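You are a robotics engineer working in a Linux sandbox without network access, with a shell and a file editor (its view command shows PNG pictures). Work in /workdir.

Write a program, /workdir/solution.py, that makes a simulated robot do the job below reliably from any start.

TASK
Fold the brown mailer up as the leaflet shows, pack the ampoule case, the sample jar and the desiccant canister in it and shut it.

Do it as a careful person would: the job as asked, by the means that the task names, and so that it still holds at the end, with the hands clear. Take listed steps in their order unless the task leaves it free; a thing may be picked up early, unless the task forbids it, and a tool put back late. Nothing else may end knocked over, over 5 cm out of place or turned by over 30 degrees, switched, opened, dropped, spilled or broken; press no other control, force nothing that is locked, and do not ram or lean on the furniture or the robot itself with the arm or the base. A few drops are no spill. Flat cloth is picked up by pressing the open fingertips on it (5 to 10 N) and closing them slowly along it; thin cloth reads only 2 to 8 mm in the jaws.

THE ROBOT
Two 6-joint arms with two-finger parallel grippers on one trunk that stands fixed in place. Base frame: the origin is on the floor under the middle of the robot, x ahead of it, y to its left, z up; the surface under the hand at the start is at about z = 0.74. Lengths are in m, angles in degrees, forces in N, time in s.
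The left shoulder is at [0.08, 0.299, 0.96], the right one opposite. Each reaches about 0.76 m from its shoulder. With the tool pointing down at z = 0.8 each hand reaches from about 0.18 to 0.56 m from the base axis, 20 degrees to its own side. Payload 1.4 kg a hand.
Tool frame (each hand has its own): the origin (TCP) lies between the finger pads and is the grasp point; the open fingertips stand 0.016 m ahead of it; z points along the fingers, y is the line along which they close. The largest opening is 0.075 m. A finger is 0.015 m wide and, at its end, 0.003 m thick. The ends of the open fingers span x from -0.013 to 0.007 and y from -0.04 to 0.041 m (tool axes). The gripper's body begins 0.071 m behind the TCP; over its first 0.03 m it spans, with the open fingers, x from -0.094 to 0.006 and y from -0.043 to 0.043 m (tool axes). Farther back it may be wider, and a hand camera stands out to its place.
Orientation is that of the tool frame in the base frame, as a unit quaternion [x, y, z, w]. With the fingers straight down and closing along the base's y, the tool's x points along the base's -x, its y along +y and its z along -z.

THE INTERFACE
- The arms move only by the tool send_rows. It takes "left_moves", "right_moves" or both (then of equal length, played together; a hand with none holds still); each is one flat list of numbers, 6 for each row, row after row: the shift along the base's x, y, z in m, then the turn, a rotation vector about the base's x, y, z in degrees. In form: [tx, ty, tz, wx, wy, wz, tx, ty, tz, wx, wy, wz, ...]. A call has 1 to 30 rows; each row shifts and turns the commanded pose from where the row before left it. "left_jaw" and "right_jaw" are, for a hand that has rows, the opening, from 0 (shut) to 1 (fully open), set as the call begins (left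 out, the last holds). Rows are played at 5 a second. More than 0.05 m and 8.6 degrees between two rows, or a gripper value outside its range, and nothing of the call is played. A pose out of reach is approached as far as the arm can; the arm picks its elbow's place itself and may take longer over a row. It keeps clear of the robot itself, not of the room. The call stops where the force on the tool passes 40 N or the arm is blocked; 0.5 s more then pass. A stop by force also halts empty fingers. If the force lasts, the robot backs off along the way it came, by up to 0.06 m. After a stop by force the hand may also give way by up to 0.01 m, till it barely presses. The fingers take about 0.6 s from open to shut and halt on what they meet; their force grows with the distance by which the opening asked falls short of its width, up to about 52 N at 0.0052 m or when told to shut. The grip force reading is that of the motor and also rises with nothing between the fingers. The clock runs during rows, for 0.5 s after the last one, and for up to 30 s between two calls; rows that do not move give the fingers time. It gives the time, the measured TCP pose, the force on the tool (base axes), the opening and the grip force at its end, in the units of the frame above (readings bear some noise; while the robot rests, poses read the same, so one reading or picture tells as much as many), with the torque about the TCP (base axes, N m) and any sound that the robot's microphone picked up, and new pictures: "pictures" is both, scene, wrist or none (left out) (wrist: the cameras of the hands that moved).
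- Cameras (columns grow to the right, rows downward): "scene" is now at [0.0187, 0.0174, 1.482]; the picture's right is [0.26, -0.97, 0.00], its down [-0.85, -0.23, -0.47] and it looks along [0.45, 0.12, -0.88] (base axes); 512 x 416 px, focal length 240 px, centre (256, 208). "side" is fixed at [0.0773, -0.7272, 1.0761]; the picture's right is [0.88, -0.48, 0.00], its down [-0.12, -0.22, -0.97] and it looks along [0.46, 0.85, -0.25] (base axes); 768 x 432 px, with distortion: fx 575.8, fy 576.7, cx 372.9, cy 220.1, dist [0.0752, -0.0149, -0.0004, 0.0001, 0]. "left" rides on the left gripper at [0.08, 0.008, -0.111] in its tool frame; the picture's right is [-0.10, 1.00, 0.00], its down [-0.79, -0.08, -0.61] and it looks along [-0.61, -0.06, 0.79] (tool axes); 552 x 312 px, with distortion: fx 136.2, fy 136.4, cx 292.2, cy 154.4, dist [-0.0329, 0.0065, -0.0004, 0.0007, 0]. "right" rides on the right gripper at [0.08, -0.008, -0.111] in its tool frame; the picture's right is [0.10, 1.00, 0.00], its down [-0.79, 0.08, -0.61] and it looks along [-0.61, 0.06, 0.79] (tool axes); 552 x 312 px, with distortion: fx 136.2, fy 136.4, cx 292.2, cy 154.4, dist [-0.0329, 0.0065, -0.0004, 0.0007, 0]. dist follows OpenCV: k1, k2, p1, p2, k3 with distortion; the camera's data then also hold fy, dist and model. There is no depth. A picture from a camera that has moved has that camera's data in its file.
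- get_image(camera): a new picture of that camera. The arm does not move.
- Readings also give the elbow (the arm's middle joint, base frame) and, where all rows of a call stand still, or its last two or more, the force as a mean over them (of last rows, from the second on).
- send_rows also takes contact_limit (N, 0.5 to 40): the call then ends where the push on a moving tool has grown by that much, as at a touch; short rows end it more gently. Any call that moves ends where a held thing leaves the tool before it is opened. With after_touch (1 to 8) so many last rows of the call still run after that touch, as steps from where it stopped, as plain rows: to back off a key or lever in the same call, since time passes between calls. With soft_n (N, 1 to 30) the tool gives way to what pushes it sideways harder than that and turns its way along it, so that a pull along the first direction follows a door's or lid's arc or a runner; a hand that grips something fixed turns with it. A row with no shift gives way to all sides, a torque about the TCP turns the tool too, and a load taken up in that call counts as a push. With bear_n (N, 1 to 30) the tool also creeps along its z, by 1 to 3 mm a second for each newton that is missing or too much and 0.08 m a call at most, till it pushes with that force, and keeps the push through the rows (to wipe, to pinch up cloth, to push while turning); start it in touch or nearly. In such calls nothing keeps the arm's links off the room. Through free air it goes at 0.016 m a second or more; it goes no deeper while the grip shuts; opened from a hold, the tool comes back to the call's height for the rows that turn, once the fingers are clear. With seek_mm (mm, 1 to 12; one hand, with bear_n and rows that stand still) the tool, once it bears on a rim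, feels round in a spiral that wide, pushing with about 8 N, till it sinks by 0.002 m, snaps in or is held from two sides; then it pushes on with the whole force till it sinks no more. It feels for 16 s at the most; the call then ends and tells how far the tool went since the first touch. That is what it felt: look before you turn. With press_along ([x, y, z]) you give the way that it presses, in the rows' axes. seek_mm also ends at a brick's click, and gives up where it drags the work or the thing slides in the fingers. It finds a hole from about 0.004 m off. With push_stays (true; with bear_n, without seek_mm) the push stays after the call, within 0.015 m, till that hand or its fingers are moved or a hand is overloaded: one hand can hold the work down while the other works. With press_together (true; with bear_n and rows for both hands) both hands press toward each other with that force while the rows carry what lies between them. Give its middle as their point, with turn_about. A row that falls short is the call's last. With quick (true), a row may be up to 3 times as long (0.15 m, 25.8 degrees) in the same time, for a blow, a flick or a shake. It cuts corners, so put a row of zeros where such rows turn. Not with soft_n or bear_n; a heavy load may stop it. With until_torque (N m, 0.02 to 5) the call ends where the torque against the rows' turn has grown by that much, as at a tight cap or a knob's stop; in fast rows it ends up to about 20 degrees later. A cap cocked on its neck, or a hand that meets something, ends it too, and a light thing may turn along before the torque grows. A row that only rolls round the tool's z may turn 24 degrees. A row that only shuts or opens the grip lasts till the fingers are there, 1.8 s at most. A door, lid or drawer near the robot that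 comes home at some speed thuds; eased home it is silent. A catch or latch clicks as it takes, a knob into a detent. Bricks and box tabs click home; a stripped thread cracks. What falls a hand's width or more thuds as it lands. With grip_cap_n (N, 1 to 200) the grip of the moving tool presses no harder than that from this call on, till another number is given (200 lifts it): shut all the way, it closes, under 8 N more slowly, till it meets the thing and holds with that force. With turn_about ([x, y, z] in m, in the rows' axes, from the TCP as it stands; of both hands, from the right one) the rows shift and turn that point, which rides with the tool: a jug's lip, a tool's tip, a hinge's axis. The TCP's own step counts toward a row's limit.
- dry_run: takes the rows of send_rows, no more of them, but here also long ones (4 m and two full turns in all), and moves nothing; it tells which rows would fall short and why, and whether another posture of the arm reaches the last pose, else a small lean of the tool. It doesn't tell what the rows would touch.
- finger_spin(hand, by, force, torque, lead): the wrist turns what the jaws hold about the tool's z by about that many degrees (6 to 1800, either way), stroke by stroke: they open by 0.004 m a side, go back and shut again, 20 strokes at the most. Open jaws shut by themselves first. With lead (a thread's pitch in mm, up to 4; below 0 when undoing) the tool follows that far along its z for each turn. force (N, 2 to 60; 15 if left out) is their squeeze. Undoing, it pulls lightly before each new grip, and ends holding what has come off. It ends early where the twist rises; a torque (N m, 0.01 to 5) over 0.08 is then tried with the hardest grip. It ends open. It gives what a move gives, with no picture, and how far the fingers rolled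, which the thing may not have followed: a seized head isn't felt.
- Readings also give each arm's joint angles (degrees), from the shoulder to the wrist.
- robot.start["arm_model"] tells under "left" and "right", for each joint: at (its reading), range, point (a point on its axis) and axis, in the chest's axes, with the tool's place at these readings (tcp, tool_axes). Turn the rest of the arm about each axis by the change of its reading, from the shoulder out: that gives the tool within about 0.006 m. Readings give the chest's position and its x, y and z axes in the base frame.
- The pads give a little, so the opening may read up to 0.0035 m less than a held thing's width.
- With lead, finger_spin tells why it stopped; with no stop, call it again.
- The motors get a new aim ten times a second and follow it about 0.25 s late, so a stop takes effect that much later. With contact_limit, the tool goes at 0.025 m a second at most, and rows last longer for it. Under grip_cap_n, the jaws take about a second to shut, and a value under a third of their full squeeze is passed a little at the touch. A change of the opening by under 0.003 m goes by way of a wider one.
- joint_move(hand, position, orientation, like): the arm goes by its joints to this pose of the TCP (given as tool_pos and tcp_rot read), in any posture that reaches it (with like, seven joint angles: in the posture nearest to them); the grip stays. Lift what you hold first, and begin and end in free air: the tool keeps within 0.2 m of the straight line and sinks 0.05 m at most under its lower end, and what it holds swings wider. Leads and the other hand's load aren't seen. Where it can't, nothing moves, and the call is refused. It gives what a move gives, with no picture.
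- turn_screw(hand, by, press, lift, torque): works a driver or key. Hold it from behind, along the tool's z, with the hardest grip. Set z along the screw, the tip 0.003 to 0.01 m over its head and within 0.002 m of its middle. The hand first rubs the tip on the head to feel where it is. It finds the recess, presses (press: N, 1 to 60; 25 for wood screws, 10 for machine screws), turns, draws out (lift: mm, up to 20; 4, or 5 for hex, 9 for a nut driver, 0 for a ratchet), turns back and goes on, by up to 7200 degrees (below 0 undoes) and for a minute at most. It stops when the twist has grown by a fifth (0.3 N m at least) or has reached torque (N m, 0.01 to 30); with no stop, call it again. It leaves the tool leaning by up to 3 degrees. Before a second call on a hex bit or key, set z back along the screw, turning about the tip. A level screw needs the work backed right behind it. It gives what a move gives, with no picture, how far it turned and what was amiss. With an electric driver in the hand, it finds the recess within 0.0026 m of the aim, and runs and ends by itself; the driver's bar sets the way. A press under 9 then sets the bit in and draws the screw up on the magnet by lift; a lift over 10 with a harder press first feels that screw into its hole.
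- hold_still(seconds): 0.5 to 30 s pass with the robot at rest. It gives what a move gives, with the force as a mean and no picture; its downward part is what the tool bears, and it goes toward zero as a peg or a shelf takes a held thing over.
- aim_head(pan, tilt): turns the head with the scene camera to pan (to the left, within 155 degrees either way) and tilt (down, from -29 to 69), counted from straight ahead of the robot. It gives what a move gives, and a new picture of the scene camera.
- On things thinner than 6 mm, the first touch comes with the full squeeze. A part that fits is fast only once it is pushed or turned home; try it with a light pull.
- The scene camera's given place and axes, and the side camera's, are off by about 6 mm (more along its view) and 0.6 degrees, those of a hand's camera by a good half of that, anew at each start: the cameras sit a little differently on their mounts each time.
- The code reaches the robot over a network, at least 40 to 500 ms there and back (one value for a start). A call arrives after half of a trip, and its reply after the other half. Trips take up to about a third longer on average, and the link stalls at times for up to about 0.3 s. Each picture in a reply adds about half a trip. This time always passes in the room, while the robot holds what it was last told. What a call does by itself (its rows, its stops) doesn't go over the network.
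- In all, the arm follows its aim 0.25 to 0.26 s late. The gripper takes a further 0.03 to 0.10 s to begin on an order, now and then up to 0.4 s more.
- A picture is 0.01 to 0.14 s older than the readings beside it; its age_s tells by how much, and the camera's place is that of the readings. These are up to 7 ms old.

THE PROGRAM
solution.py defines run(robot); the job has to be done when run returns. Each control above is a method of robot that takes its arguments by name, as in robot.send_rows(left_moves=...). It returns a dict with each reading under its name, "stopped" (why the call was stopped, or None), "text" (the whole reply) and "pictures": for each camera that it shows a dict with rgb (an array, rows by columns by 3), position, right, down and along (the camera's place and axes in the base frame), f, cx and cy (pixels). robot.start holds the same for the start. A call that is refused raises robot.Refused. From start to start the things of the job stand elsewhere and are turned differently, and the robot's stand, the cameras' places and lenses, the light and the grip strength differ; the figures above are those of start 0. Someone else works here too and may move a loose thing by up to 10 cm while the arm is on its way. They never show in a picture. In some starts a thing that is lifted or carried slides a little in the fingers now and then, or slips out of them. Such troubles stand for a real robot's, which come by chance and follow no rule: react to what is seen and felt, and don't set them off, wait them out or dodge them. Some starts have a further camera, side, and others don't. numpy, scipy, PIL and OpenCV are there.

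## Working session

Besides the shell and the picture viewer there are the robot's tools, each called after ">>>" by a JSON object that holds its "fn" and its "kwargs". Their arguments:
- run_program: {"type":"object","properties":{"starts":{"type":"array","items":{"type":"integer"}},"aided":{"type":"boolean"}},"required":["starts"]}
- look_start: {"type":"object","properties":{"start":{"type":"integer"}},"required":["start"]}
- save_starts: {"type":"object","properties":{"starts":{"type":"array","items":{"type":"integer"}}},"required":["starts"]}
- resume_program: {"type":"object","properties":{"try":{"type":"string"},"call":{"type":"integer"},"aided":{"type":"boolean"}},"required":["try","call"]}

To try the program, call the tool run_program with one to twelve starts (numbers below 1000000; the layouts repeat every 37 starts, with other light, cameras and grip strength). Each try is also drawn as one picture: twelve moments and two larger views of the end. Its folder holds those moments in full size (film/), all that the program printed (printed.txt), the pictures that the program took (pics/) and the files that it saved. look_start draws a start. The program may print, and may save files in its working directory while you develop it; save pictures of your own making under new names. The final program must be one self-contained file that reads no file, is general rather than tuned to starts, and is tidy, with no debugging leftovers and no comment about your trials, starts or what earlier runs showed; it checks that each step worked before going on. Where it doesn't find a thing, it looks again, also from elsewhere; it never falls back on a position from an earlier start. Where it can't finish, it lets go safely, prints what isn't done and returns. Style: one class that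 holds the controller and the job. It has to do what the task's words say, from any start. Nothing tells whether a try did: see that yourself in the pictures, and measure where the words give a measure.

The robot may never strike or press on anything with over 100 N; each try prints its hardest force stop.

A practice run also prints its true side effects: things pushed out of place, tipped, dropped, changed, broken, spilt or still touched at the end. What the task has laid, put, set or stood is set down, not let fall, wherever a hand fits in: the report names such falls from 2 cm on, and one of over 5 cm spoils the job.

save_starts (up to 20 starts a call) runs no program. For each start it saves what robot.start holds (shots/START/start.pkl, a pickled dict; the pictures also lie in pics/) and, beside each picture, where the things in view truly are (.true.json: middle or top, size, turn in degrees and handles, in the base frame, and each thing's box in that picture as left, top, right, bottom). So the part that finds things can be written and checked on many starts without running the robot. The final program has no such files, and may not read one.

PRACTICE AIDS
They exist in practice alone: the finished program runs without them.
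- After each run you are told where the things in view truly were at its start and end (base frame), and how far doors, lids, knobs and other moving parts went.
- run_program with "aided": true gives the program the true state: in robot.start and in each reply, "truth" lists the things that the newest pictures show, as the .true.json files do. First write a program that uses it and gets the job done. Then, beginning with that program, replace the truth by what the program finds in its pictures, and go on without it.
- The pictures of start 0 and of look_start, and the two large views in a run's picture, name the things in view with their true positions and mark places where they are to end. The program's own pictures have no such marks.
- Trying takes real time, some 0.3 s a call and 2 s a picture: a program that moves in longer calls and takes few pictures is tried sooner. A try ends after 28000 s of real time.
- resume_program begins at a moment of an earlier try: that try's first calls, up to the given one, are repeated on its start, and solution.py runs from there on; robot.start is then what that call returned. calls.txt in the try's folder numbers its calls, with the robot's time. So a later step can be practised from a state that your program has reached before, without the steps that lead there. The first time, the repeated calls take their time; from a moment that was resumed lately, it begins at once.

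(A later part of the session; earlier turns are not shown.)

```bash
cd /workdir; ls; cat core.py
```

```text
__pycache__
box.py
cal.pkl
col.py
core.py
dev.py
ears.py
exp.py
expA.py
fit0.py
geo.py
id1.py
id2.py
id3.py
kin.py
lab.py
mock.py
mont.py
mont2.py
out.txt
pics
plot.py
runs
s1.pkl
s2.pkl
s3.pkl
s4.pkl
shots
solution.py
st
start0
steps.py
t1.py
t2.py
t3.py
t4.py
t5.py
t6.py
t7.py
t8.py
t9.py
tr.py
v
"""Fold a roll-end mailer, pack it and shut it.  Lengths are in mm, angles in degrees, forces in N."""
import re

import cv2
import numpy as np
from scipy.ndimage import gaussian_filter, map_coordinates
from scipy.spatial.transform import Rotation

inv, norm = np.linalg.inv, np.linalg.norm

# ---------------------------------------------------------------- geometry


def rot(vector):
    return cv2.Rodrigues(np.radians(np.asarray(vector, float)))[0]


def rotvec(matrix):
    return Rotation.from_matrix(matrix[:3, :3]).as_rotvec(degrees=True)


def pose(position=(0, 0, 0), matrix=np.eye(3)):
    out = np.eye(4)
    out[:3, :3], out[:3, 3] = matrix, position
    return out


def nudge(six):
    return pose(six[:3], rot(six[3:]))


def about(point, vector):
    matrix = rot(vector)
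    return pose(point - matrix @ point, matrix)


def apply(frame, points):
    return np.asarray(points, float) @ frame[:3, :3].T + frame[:3, 3]


def blend(a, b, t):
    return pose(a[:3, 3] + t * (b[:3, 3] - a[:3, 3]), rot(t * rotvec(b @ inv(a))) @ a[:3, :3])


def wrap(angle):
    return (angle + 180) % 360 - 180


def cosd(angle):
    return np.cos(np.radians(angle))


def sind(angle):
    return np.sin(np.radians(angle))


def atand(y, x):
    return np.degrees(np.arctan2(y, x))


def attitude(heading, pitch=0, lean=0):
    """Hand whose camera looks along heading; pitch swings its tip ahead, lean swings it to the left."""
    return rot((0, 0, heading)) @ rot((lean, 0, 0)) @ rot((0, 180 - pitch, 0))


def project(picture, points):
    """Pixels of points given in the camera's frame."""
    depth = np.maximum(points[..., 2], 1e-3)
    a, b = points[..., 0] / depth, points[..., 1] / depth
    if 'dist' in picture:
        k1, k2, p1, p2, k3 = picture['dist']
        r = np.minimum(a * a + b * b, 8)
        s = 1 + r * (k1 + r * (k2 + r * k3))
        a, b = a * s + 2 * p1 * a * b + p2 * (r + 2 * a * a), b * s + p1 * (r + 2 * b * b) + 2 * p2 * a * b
    return np.stack([picture['f'] * a + picture['cx'], picture.get('fy', picture['f']) * b + picture['cy']], -1)


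def sample(image, pixels, outside=np.nan):
    return map_coordinates(image, [pixels[..., 1], pixels[..., 0]], order=1, cval=outside)


# ---------------------------------------------------------------- the arms

HANDS = ('left', 'right')
SIDE, OTHER = {'left': 1, 'right': -1}, {'left': 'right', 'right': 'left'}
TABLE = 740.0
TIP = pose((1, -0.7, 16))                                     # middle of the fingertips in the tool frame
UPPER, FORE, FORE_BEND = 264.0, np.hypot(245, 60), atand(60, 245)
STIFFNESS = np.radians([80, 70, 80, 16, 16, 10]) * 1000       # N mm per degree
FRICTION = np.array([0.3, 0.72, 0.52, 0.48, 0.52, 0.45])      # degrees by which each joint trails
FLEX = 0.09                                                   # give of the links, as a share of the joints'
LOWEST, HIGHEST = np.array([-148, -88, 2, -88, 2, -118]), np.array([173, 118, 175, 88, 178, 118])
# A finger's outline as its camera sees it: height along the tool, thickness, slanted edge.
FINGER = np.array([[12, 6, 0, -6, -12, -20, -28, -36, -44],
                   [3.22, 4.19, 5.25, 6.31, 7.55, 10.74, 14.08, 17.43, 20.77],
                   [-7.28, -12.69, -17.86, -21.71, -25.56, -30.65, -35.86, -41.87, -47.39]]).T
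# Points on the outline of the shut fingers, from their tips.
SHUT = np.array([(x, s * np.interp(-z, -FINGER[:, 0], FINGER[:, 1]), z - 16) for z in range(16, -45, -2) for s in (1, -1)
                 for x in (5, np.interp(-z, -FINGER[:, 0], FINGER[:, 2]) - 1)])


def forward(hand, angles):
    """Tool pose, and a point on and the direction of each joint's axis."""
    s = SIDE[hand]
    points = np.array([[60, 300 * s, 920], [80, 300 * s, 960], [80, 300 * s, 1224], [325, 300 * s, 1284],
                       [399, 300 * s, 1284], [399, 300 * s, 1284]], float)
    axes = np.array([[0, 0, -s], [0, 1, 0], [0, 1, 0], [0, 1, 0], [0, 0, s], [-s, 0, 0]], float)
    frame = np.eye(4)
    for i, angle in enumerate(angles - np.array([0, 0, 90, 0, 90, 0])):
        step = about(points[i], axes[i] * angle)
        points[i], axes[i] = apply(frame, points[i]), frame[:3, :3] @ axes[i]
        frame = frame @ step
    return frame @ pose((565.4, 300 * s, 1240), rot((0, 90, 0))), points, axes


def inverse(hand, tool):
    """Joint angles for a tool pose, and how much reach is left."""
    s, x, z = SIDE[hand], tool[:3, 0], tool[:3, 2]
    wrist = tool[:3, 3] - 166.4 * z - 44 * x - (60, 300 * s, 960)
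    azimuth = atand(wrist[1], wrist[0])
    out, across = np.array([cosd(azimuth), sind(azimuth), 0]), np.array([-sind(azimuth), cosd(azimuth), 0])
    link = z - across * (z @ across)
    link /= norm(link)
    down = np.cross(across, link)
    r, h = (wrist - 74 * link) @ out - 20, (wrist - 74 * link)[2]
    span = min(np.hypot(r, h), UPPER + FORE - 1e-3)
    rise = atand(h, r) + np.degrees(np.arccos(np.clip((UPPER ** 2 + span ** 2 - FORE ** 2) / (2 * UPPER * span), -1, 1)))
    q2 = 90 - rise
    q3 = 90 + FORE_BEND - q2 - atand(h - UPPER * sind(rise), r - UPPER * cosd(rise))
    q4 = wrap(90 - atand(link[2], link @ out) - q2 - q3)
    q5 = 90 + s * np.degrees(np.arcsin(z @ across))
    q6 = -s * atand(np.cross(down, x) @ z, down @ x)
    return np.array([-s * azimuth, q2, q3, q4, q5, q6]), UPPER + FORE - np.hypot(r, h)


# ---------------------------------------------------------------- the mailer
# Its frame: origin under the middle of the floor, u along its length, v toward the lid, z up.

CARD = 3.0
SPRING = 1.15                                                 # N mm that each mm of a crease bears


def make_panels():
    """name: (parent, point on its crease, crease direction, anticlockwise outline) in the flat blank."""
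    def both(half):
        return half + [(-u, v) for u, v in half[::-1] if u]

    panels = {'floor': (None, None, None, both([(93.3, -54), (93.3, 54)])),
              'front': ('floor', (0, -54), (-1, 0), both([(0, -101.5), (7, -104.4), (10, -111.3), (90, -111.3), (90, -54)])),
              'back': ('floor', (0, 54), (1, 0), both([(90, 54), (90, 112.2)])),
              'lid': ('back', (0, 112.2), (1, 0), both([(82, 112.2), (82, 216.8)])),
              'tuck': ('lid', (0, 216.8), (1, 0), both([(77, 216.8), (77, 250), (72, 262.5), (59, 268)]))}
    ear = [(90, 56.5), (135, 57), (138, 60), (138, 94), (118, 108.5), (90, 109.5)]
    wing = [(82, 113), (96, 118), (110, 130), (121, 146), (130, 165), (130, 193), (82, 209)]
    inner = [(158, -51), (213.5, -48.5), (213.5, -38), (216.5, -36), (216.5, -20), (213.5, -18)]
    for hand, s in (('left', -1), ('right', 1)):
        for name, parent, outline in (
                ('front ear', 'front', [(u, -v) for u, v in ear[:1] + ear[:0:-1]]), ('back ear', 'back', ear),
                ('wing', 'lid', wing), ('outer', 'floor', [(93.3, -56), (151.3, -54.5), (151.3, 54.5), (93.3, 56)]),
                ('rim', hand + ' outer', [(151.3, -51.5), (158, -51), (158, 51), (151.3, 51.5)]),
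                ('inner', hand + ' rim', inner + [(u, -v) for u, v in inner[::-1]])):
            panels[hand + ' ' + name] = (parent, (s * outline[0][0], 0), (0, -s), [(s * u, v) for u, v in outline[::s]])
    return panels


PANELS = make_panels()
NAMES = list(PANELS)


def radius_of(name, points):
    """How far points of the flat blank lie from a panel's crease."""
    _, point, (a, b), _ = PANELS[name]
    return (np.asarray(points) - point) @ (-b, a)


LENGTH = {name: np.ptp(np.array(outline)[abs(radius_of(name, outline)) < 0.1] @ axis)
          for name, (parent, _, axis, outline) in PANELS.items() if parent}


def make_blank():
    """A map of which panel lies where, points along the panels' edges, and which creases carry which panel."""
    chart = np.full((800, 900), -1, np.int16)
    edges, carried = [], np.eye(len(NAMES), dtype=bool)
    for k, (parent, _, _, outline) in enumerate(PANELS.values()):
        outline = np.array(outline, float)
        cv2.fillPoly(chart, [np.round((outline + (225, 120)) * 2).astype(np.int32)], k)
        if parent:
            carried[k] |= carried[NAMES.index(parent)]
        for a, b in zip(outline, np.roll(outline, -1, 0)):
            length = norm(b - a)
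            along = (b - a) / length
            edges += [[k, *(a + t * along), along[1], -along[0]]
                      for t in np.linspace(2.5, length - 2.5, max(int(length / 5), 1)) if length > 6]
    return chart, np.array(edges), carried


CHART, EDGES, CARRIED = make_blank()


def panel_frames(box, angles):
    """Where each panel's part of the flat blank has gone."""
    frames = [box]
    for (parent, point, axis, _), angle in zip(list(PANELS.values())[1:], angles):
        frames.append(frames[NAMES.index(parent)] @ about(np.r_[point, CARD / 2], np.r_[axis, 0] * angle))
    return np.array(frames)


def panel_at(points):
    """The number of the panel at each of these points of the flat blank, or -1."""
    cell = np.clip(np.round((points[..., :2] + (225, 120)) * 2), 0, (899, 799)).astype(int)
    return CHART[cell[..., 1], cell[..., 0]]


def hinge_at(point, outward, rising=(0, 0, 1)):
    """A frame on a crease: x runs out along the unfolded panel, y the way it is folded."""
    return pose(point, np.array([outward, rising, np.cross(outward, rising)], float).T)


def around(hinge, angle, radius, matrix, back=0, push=0, grip=0):
    """A waypoint behind a panel at that angle, pushing it on, and toward its crease with grip."""
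    frame = hinge @ pose(matrix=rot((0, 0, angle)))
    return apply(frame, (radius, -back, 0)), matrix, frame[:3, :3] @ (-grip, push, 0)


def first_hit(frames, eye, points):
    """For rays from the eye through points: where they first meet card, as a share of the way to the point."""
    best = np.full(len(points), np.inf)
    for k, frame in enumerate(inv(frames)):
        a, ray = apply(frame, eye), (points - eye) @ frame[:3, :3].T
        t = (CARD / 2 - a[2]) / np.where(abs(ray[:, 2]) < 1e-6, 1e-6, ray[:, 2])
        best = np.where((panel_at(a + t[:, None] * ray) == k) & (t > 0), np.minimum(best, t), best)
    return best


# ---------------------------------------------------------------- what is estimated
# Per arm: joint offsets, base, tool and camera mount; the head camera; one picture's own error; the mailer.

ARM = {'left': slice(0, 24), 'right': slice(24, 48)}
HEAD, SHOT, BOX, CREASES = slice(48, 54), slice(54, 60), slice(60, 63), slice(63, 62 + len(NAMES))
ARM_MEAN = [0, 0.5, 0.8, 0, 0, 0] + [0, 0, 0, 0, -0.9, 0] + [0, 0, -2, 0, 0, 0] + [0] * 6
ARM_SPREAD = [0.4, 0.5, 0.5, 2, 1.6, 1.6] + [10, 3, 3, 0.4, 0.4, 0.4] + [1, 1, 1, 0.3, 0.3, 1] + [2.5, 2.5, 5] + [0.25] * 3
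SHOT_SPREAD = [0.7] * 3 + [0.2] * 3


class Setback(Exception):
    """A step did not work."""


class Packer:
    def __init__(self, robot):
        self.robot, self.now = robot, robot.start
        self.x = np.r_[ARM_MEAN, ARM_MEAN, np.zeros(CREASES.stop - 48)]
        self.cov = np.diag(np.r_[ARM_SPREAD, ARM_SPREAD, [5] * 3, [0.5] * 3, SHOT_SPREAD, 8, 8, 2,
                                 [0.3] * (len(NAMES) - 1)] ** 2)
        self.mount = {h: inv(self.read(h)) @ self.stated(self.now['pictures'][h]) for h in HANDS}
        self.sent, self.aim, self.angles, self.slack = {}, {}, {}, {}
        self.touch = {hand: np.zeros(3) for hand in HANDS}
        for hand in HANDS:
            self.restart(hand)

    # ------------------------------------------------------------ readings and estimates

    def read(self, hand):
        return pose(1000 * np.array(self.now[hand + '_tool_pos']),
                    Rotation.from_quat(self.now[hand + '_tcp_rot']).as_matrix())

    def gap(self, hand):
        return 1000 * self.now[hand + '_finger_gap']

    @staticmethod
    def stated(picture):
        axes = np.array([picture[k] for k in ('right', 'down', 'along')]).T
        return pose(1000 * np.array(picture['position']), Rotation.from_matrix(axes).as_matrix())

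    def arm_errors(self, hand, x):
        e, base = x[ARM[hand]], np.array([60, 300 * SIDE[hand], 920])
        return e[:6], pose(e[6:9]) @ about(base, e[9:12]), nudge(e[12:18]), nudge(e[18:])

    def tool(self, hand, angles, x):
        offsets, base, tool, _ = self.arm_errors(hand, x)
        return base @ forward(hand, angles + offsets)[0] @ tool

    def tip(self, hand):
        """Where the fingertips really are."""
        return self.tool(hand, inverse(hand, self.read(hand))[0] - FLEX * self.strain(hand), self.x) @ TIP

    def strain(self, hand):
        """How far a load holds each joint back from its command."""
        return inverse(hand, self.sent[hand])[0] - self.slack[hand] - inverse(hand, self.read(hand))[0]

    def levers(self, hand, angles):
        tool, points, axes = forward(hand, angles)
        return np.cross(axes, apply(tool @ TIP, self.touch[hand]) - points)

    def effort(self, hand):
        """The force with which the fingertips push, in the mailer's frame."""
        levers = self.levers(hand, inverse(hand, self.read(hand))[0]) / (STIFFNESS * FRICTION)[:, None]
        return np.linalg.lstsq(levers, self.strain(hand) / FRICTION, rcond=None)[0] @ self.box()[:3, :3]

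    def where(self, hand, frame=np.eye(4)):
        """The fingertips in a frame that is given in the mailer's."""
        return (inv(self.box() @ frame) @ self.tip(hand))[:3, 3]

    def motor_angles(self, hand, tip):
        offsets, base, tool, _ = self.arm_errors(hand, self.x)
        angles, reach = inverse(hand, inv(base) @ tip @ inv(tool @ TIP))
        return angles - offsets, reach

    def box(self, x=None):
        px, py, yaw = (self.x if x is None else x)[BOX]
        return pose((px, py, TABLE), rot((0, 0, yaw)))

    def crease(self, name):
        return self.x[CREASES.start + NAMES.index(name) - 1]

    def assume(self, part, mean, spread):
        """Forget what was known of a part of the estimate and start it anew."""
        if isinstance(part, str):
            part = slice(CREASES.start + NAMES.index(part) - 1, CREASES.start + NAMES.index(part))
        self.x[part] = mean
        self.cov[part, :] = self.cov[:, part] = 0
        self.cov[part, part] = np.diag(np.broadcast_to(np.square(spread), self.x[part].shape))

    def loosen(self, shift, turn):
        """The mailer may have moved by about so much."""
        self.cov[BOX, BOX] += np.diag([shift, shift, turn]) ** 2

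    # ------------------------------------------------------------ seeing

    def shoot(self, camera):
        """A picture, with the joint readings that go with it."""
        picture = self.now['pictures'].get(camera) or self.robot.get_image(camera=camera)['pictures'][camera]
        rgb = picture['rgb'].astype(np.float32)
< truncated lines 379-399 >
...ard):
        """Pixels of edge points, the edge's normals there, and how a twist moves them along these."""
        back = inv(camera)
        pixels, *moved = [project(picture, apply(back, points + 0.1 * d)) for d in (0, along, outward, *np.eye(3))]
        tangent, out, *shifts = 10 * (np.array(moved) - pixels)
        normal = tangent[:, ::-1] * (1, -1) / (norm(tangent, axis=1)[:, None] + 1e-9)
        normal *= np.sign((normal * out).sum(1))[:, None]
        gain = (np.array(shifts) * normal).sum(2).T
        return pixels, normal, gain, np.c_[gain, np.cross(points, gain)]

    def card_edges(self, picture, x):
        """The mailer's outline as the picture should show it."""
        camera, frames = self.camera(picture, x), panel_frames(self.box(x), x[CREASES])
        eye, panel = camera[:3, 3], EDGES[:, 0].astype(int)
        u, v, up, origin = frames[panel][:, :3].transpose(2, 0, 1)
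        middle = origin + EDGES[:, 1:2] * u + EDGES[:, 2:3] * v + CARD / 2 * up
        outward = EDGES[:, 3:4] * u + EDGES[:, 4:5] * v
        hidden_cut = ((eye - middle) * outward).sum(1) < 0
        points = middle + up * (CARD / 2 * hidden_cut * np.sign(((eye - middle) * up).sum(1)))[:, None]
        pixels, normal, gain, motion = self.edge_motion(picture, camera, points, np.cross(up, outward), outward)
        pixel = gain / ((gain * gain).sum(1)[:, None] + 1e-9)
        seen = (apply(inv(camera), points)[:, 2] > 30) & np.isfinite(sample(picture['light'], pixels))
        keep = np.flatnonzero(seen)
        behind, beside, within = (first_hit(frames, eye, middle[keep] + k * pixel[keep]) for k in (1.5, 4, -2))
        keep = keep[np.isinf(behind) & np.isinf(beside) & np.isfinite(within)]
        parts = (ARM[picture['name']] if picture['name'] in HANDS else HEAD, SHOT)
        twists = self.twists(self.box, x, BOX) - self.twists(lambda y: self.camera(picture, y), x, parts)
        jacobian = motion[keep] @ twists
        for k, (_, point, axis, _) in enumerate(list(PANELS.values())[1:], 1):
            spin = np.radians(frames[k][:3, :2] @ axis)
            twist = np.r_[np.cross(apply(frames[k], (*point, CARD / 2)), spin), spin]
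            jacobian[:, CREASES.start + k - 1] = motion[keep] @ twist * CARRIED[panel[keep], k]
        return pixels[keep], normal[keep], jacobian, panel[keep]

    def finger_edges(self, picture, x):
        """The open fingers' outline as their own camera should show it."""
        hand, half = picture['name'], self.gap(picture['name']) / 2
        z, thick, slant = FINGER.T
        lines = []
        for s in (1, -1):
            for line, out in ((np.c_[6 + 0 * z, s * (half + thick), z], s), (np.c_[slant, s * half + 0 * z, z], -s)):
                lines += [(p, line[-1] - line[0], (0, out, 0)) for p in line]
            lines += [((5, s * (half + 0.8), 16), (0, 1, 0), (0, 0, 1))] * 4
        points, along, outward = np.array(lines, float).transpose(1, 0, 2)

        def mount(y):
            return self.mount[hand] @ nudge(y[ARM[hand]][18:])

        pixels, normal, _, motion = self.edge_motion(picture, mount(x), points + (0, -0.7, 0), along, outward)
        return pixels, normal, -motion @ self.twists(mount, x, np.r_[ARM[hand]][18:]), np.zeros(len(pixels), int)

    @staticmethod
    def edge_offsets(image, light, pixels, normal, reach):
        """How far out along each normal the image falls most steeply; nan where no edge shows."""
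        steps = np.arange(-reach.max() - 1.5, reach.max() + 1.51, 0.25)
        line = pixels[:, None] + steps[None, :, None] * normal[:, None]
        profile, steps = sample(image, line), steps[6:-6]
        fall = np.nan_to_num(profile[:, :-12] - profile[:, 12:])
        if light is not None:
            shade = sample(light, line, 0)
            fall[np.minimum(shade[:, :-12], shade[:, 12:]) < 0.4 * np.nanmedian(shade[:, 0])] = 0
        best = (fall * np.exp(-0.5 * (steps / reach[:, None]) ** 2) * (abs(steps) <= reach[:, None])).argmax(1)
        peak = fall[np.arange(len(best)), best]
        weight = np.clip(fall - 0.6 * peak[:, None], 0, None) * (abs(np.arange(len(steps)) - best[:, None]) < 8)
        return np.where(peak > 12, (weight * steps).sum(1) / (weight.sum(1) + 1e-9), np.nan)

    def fit(self, picture, edges, image, light=None, noise=1.0):
        """Refine the estimate until the edges lie where the picture has them; gives their last offsets."""
        self.assume(SHOT, 0, SHOT_SPREAD)
        prior, x = inv(self.cov), self.x.copy()
        for share in (1, 0.7, 0.45, 0.3, 0.15, 0.05):
            pixels, normal, jacobian, panel = edges(picture, x)
            if len(pixels) < 10:
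                return np.zeros(0), np.zeros(0, int)
            spread = np.sqrt(((jacobian @ self.cov) * jacobian).sum(1))
            reach = np.clip(2 + 2.5 * share * np.minimum(spread, 10), 2.5, None)
            offsets = self.edge_offsets(image, light, pixels, normal, reach)
            found = np.isfinite(offsets)
            a, b, scale = jacobian[found], offsets[found], reach[found] / 4
            step = np.zeros(len(x))
            for width in (3, 2, 1, 1, 1):
                weight = 1 / (1 + ((b - a @ step) / (width * scale)) ** 2) / noise ** 2
                information = prior + a.T @ (a * weight[:, None])
                step = np.linalg.solve(information, a.T @ (weight * b) - prior @ (x - self.x))
            x += step
        self.x, self.cov = x, inv(information)
        self.cov = (self.cov + self.cov.T) / 2
        return offsets - jacobian @ step, panel

    def fit_card(self, picture):
        return self.fit(picture, self.card_edges, picture['brown'], picture['light'])

    def fit_fingers(self, picture):
        return self.fit(picture, self.finger_edges, -picture['light'], noise=0.5)

    # ------------------------------------------------------------ moving

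    def restart(self, hand):
        """Take the hand's present place as the one it was sent to."""
        self.sent[hand] = self.read(hand)
        self.angles[hand], self.slack[hand] = inverse(hand, self.sent[hand])[0], np.zeros(6)
        self.aim[hand] = (self.tip(hand), np.zeros(3))

    def at(self, point, matrix, force=(0, 0, 0)):
        """A waypoint given in the mailer's frame: fingertips there, pushing with that force."""
        box = self.box()
        return box @ pose(point, matrix), box[:3, :3] @ force

    def command(self, hand, tip, force):
        """The pose to send so that the soft, sticky joints bring the fingertips there and push with that force."""
        angles = self.motor_angles(hand, tip)[0]
        angles = angles + (1 + FLEX) * self.levers(hand, angles) @ force / STIFFNESS
        self.slack[hand] = np.clip(self.slack[hand] + 3 * (angles - self.angles[hand]), -FRICTION, FRICTION)
        self.angles[hand] = angles
        return forward(hand, angles + self.slack[hand])[0]

    def route(self, hand, waypoints, step):
        """The waypoints with enough others between them for one row each."""
        path, (a, pull) = [], self.aim[hand]
        for b, push in waypoints:
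            count = int(max(norm(b[:3, 3] - a[:3, 3]) / step, norm(rotvec(b @ inv(a))) / 6.5, norm(push - pull) / 5) + 0.99)
            path += [(blend(a, b, t), pull + t * (push - pull)) for t in np.linspace(0, 1, max(count, 1) + 1)[1:]]
            a, pull = b, push
        return path

    def plan_rows(self, routes, rest, braced):
        """The rows for these routes, each with the number of its waypoint; a braced hand pushes against the other."""
        rows = []
        for i in range(max(map(len, routes.values())) + rest):
            goals = {}
            for hand, route in routes.items():
                self.aim[hand] = route[min(i, len(route) - 1)]
                goals[hand] = self.command(hand, *self.aim[hand])
                if braced:
                    tip, press = self.aim[braced]
                    goals[braced] = self.command(braced, tip, press - self.aim[hand][1] * (0.5, 0.5, 0))
            steps = {h: np.r_[(goal - self.sent[h])[:3, 3] / 1000, rotvec(goal @ inv(self.sent[h]))]
                     for h, goal in goals.items()}
            parts = 1 + int(max(max(norm(s[:3]) / 0.049, norm(s[3:]) / 8.5) for s in steps.values()))
            rows += parts * [(i, {h: s / parts for h, s in steps.items()})]
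            self.sent.update(goals)
        return rows

    def move(self, paths, step=35, jaws=None, rest=0, braced=None, pictures='none', again=2, **options):
        """Take one or both hands through their waypoints; gives why they stopped early, or None."""
        routes = {hand: self.route(hand, waypoints, step) for hand, waypoints in paths.items()}
        rows = self.plan_rows(routes, rest, braced)
        for first in range(0, len(rows), 30):
            call = {h + '_moves': [float(v) for _, row in rows[first:first + 30] for v in row[h]] for h in rows[0][1]}
            call.update({h + '_jaw': gap / 75 for h, gap in (jaws or {}).items()}, **options)
            self.now = self.robot.send_rows(pictures=pictures if first + 30 >= len(rows) else 'none', **call)
            reason = self.now['stopped']
            if reason:
                holding = {h: [(tip, 0.9 * push)] for h, (tip, push) in self.aim.items() if h not in paths and push.any()}
                for hand in HANDS:
                    self.restart(hand)
                if holding and again:
                    self.move(holding, again=0)
                row = re.search(r'row (\d+)', reason)
                if again and row and ('left the tool' in reason or any(f'({h} hand)' in reason for h in holding)):
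                    done = rows[min(first + int(row[1]) - 1, len(rows) - 1)][0]
                    rest_of = {h: route[min(done, len(route) - 1):] for h, route in routes.items()}
                    return self.move(rest_of, step, jaws, rest, braced, pictures, again - 1, **options)
                return reason
            if 'out of reach' in self.now['text']:
                for hand in paths:
                    self.restart(hand)
                return 'out of reach'
        return None

    def go(self, hand, waypoints, step=35, jaw=None, **options):
        return self.move({hand: [self.at(*w) for w in waypoints]}, step, None if jaw is None else {hand: jaw}, **options)

    def reaches(self, hand, tip, spare=12):
        angles, reach = self.motor_angles(hand, tip)
        ends = apply(tip, [(0, 0, 0), (88, 0, -137), (-95, 0, -100), (-45, 0, -200)])
        return (reach > spare and (angles > LOWEST + 4).all() and (angles < HIGHEST - 4).all()
                and ((ends[:, 0] > 215) | (ends[:, 2] > 875)).all())

    def travel(self, hand, tip, jaw=None, **options):
        """Go there by the joints, so that the wrist turns the way that it can."""
        a, b = self.motor_angles(hand, self.aim[hand][0])[0], self.motor_angles(hand, tip)[0]
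        shares = np.linspace(0, 1, int(abs(b - a).max() / 25) + 2)[1:]
        path = [self.tool(hand, a + t * (b - a), self.x) @ TIP for t in shares]
        for t, way in zip(shares, path):
            way[:3, 3] = blend(self.aim[hand][0], tip, t)[:3, 3]
        return self.move({hand: [(way, np.zeros(3)) for way in path]}, 45, None if jaw is None else {hand: jaw}, **options)

    # ------------------------------------------------------------ folding

    def frame(self, name, **changes):
        """A panel's frame in the mailer's, with some creases at other angles than now."""
        return panel_frames(np.eye(4), [changes.get(n, self.crease(n)) for n in NAMES[1:]])[NAMES.index(name)]

    @staticmethod
    def standoff(name, spot, matrix):
        """How far behind a spot of a panel the tips of shut fingers are when the fingers touch it."""
        outline = SHUT @ matrix.T
        over = panel_at(outline + (*spot[:2], 0)) == NAMES.index(name)
        over[:4] = True
        return outline[over, 2].max()

    def behind(self, name, angle, spot, matrix, push=0):
        """A waypoint with the shut fingers at that spot of a panel's outside, when it is folded by that angle."""
        frame = self.frame(name, **{name: angle})
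        return apply(frame, (*spot, -self.standoff(name, spot, frame[:3, :3].T @ matrix))), matrix, push * frame[:3, 2]

    def felt(self, hand, name, angle):
        """The angle, near the given one, at which a panel lies against the fingers, and the spot that they touch."""
        for _ in range(4):
            tip = inv(self.box() @ self.frame(name, **{name: angle})) @ self.tip(hand)
            angle += atand(tip[2, 3] + self.standoff(name, tip[:2, 3], tip[:3, :3]), radius_of(name, tip[:2, 3]))
        return angle, tip[:2, 3]

    def bend(self, hand, name, angle, goal, spot, matrix, stride=25, extra=0):
        """Push a panel round its crease in strides, each with the force that the last one showed to be needed."""
        needed = SPRING * LENGTH[name] / radius_of(name, spot)
        for _ in range(int((goal - angle) / stride) + 5):
            aim = min(angle + stride, goal + 2)
            self.go(hand, [self.behind(name, a, spot, matrix, needed + extra) for a in np.linspace(angle, aim, 4)[1:]],
                    step=15, braced=OTHER[hand])
            angle, reached = self.felt(hand, name, aim)
            push = self.effort(hand) @ self.frame(name, **{name: angle})[:3, 2]
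            extra = np.clip(push - needed, -1.5, 12)
            self.note('bend', int(aim), int(angle), reached.astype(int), push)
            if angle > goal - 3:
                break
        return angle

    def polar(self, hand, hinge, back=0):
        """Angle and radius round a crease of the card that the fingertips stand so far behind."""
        x, y, _ = self.where(hand, hinge)
        radius = np.sqrt(max(x * x + y * y - back * back, 1))
        return (atand(y, x) + atand(back, radius) + 90) % 360 - 90, radius

    def swing(self, hand, hinge, radius, goal, matrix, length, back=4, grip=0, stride=22, slip=14, extra=0):
        """Push a panel round its crease in strides, each with the force that the last one showed to be needed."""
        def needed(angle):
            return SPRING * length * min(angle / 12, 1) / radius

        angle = self.polar(hand, hinge, back)[0]
        for _ in range(int((goal - angle) / stride) + 5):
            aim = min(angle + stride, goal + 2)
            self.go(hand, [around(hinge, a, radius, matrix, back, needed(a) + extra, grip)
                           for a in np.linspace(max(angle, 0), aim, 4)[1:]], step=15, braced=OTHER[hand])
            angle, reached = self.polar(hand, hinge, back)
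            extra = np.clip(self.effort(hand) @ hinge[:3, :3] @ (-sind(angle), cosd(angle), 0) - needed(angle), -1.5, 12)
            self.note('swing', hand, aim, angle, reached, extra, needed(angle))
            if abs(reached - radius) > slip:
                return False
            if angle > goal - 3:
                return True
        return False
```

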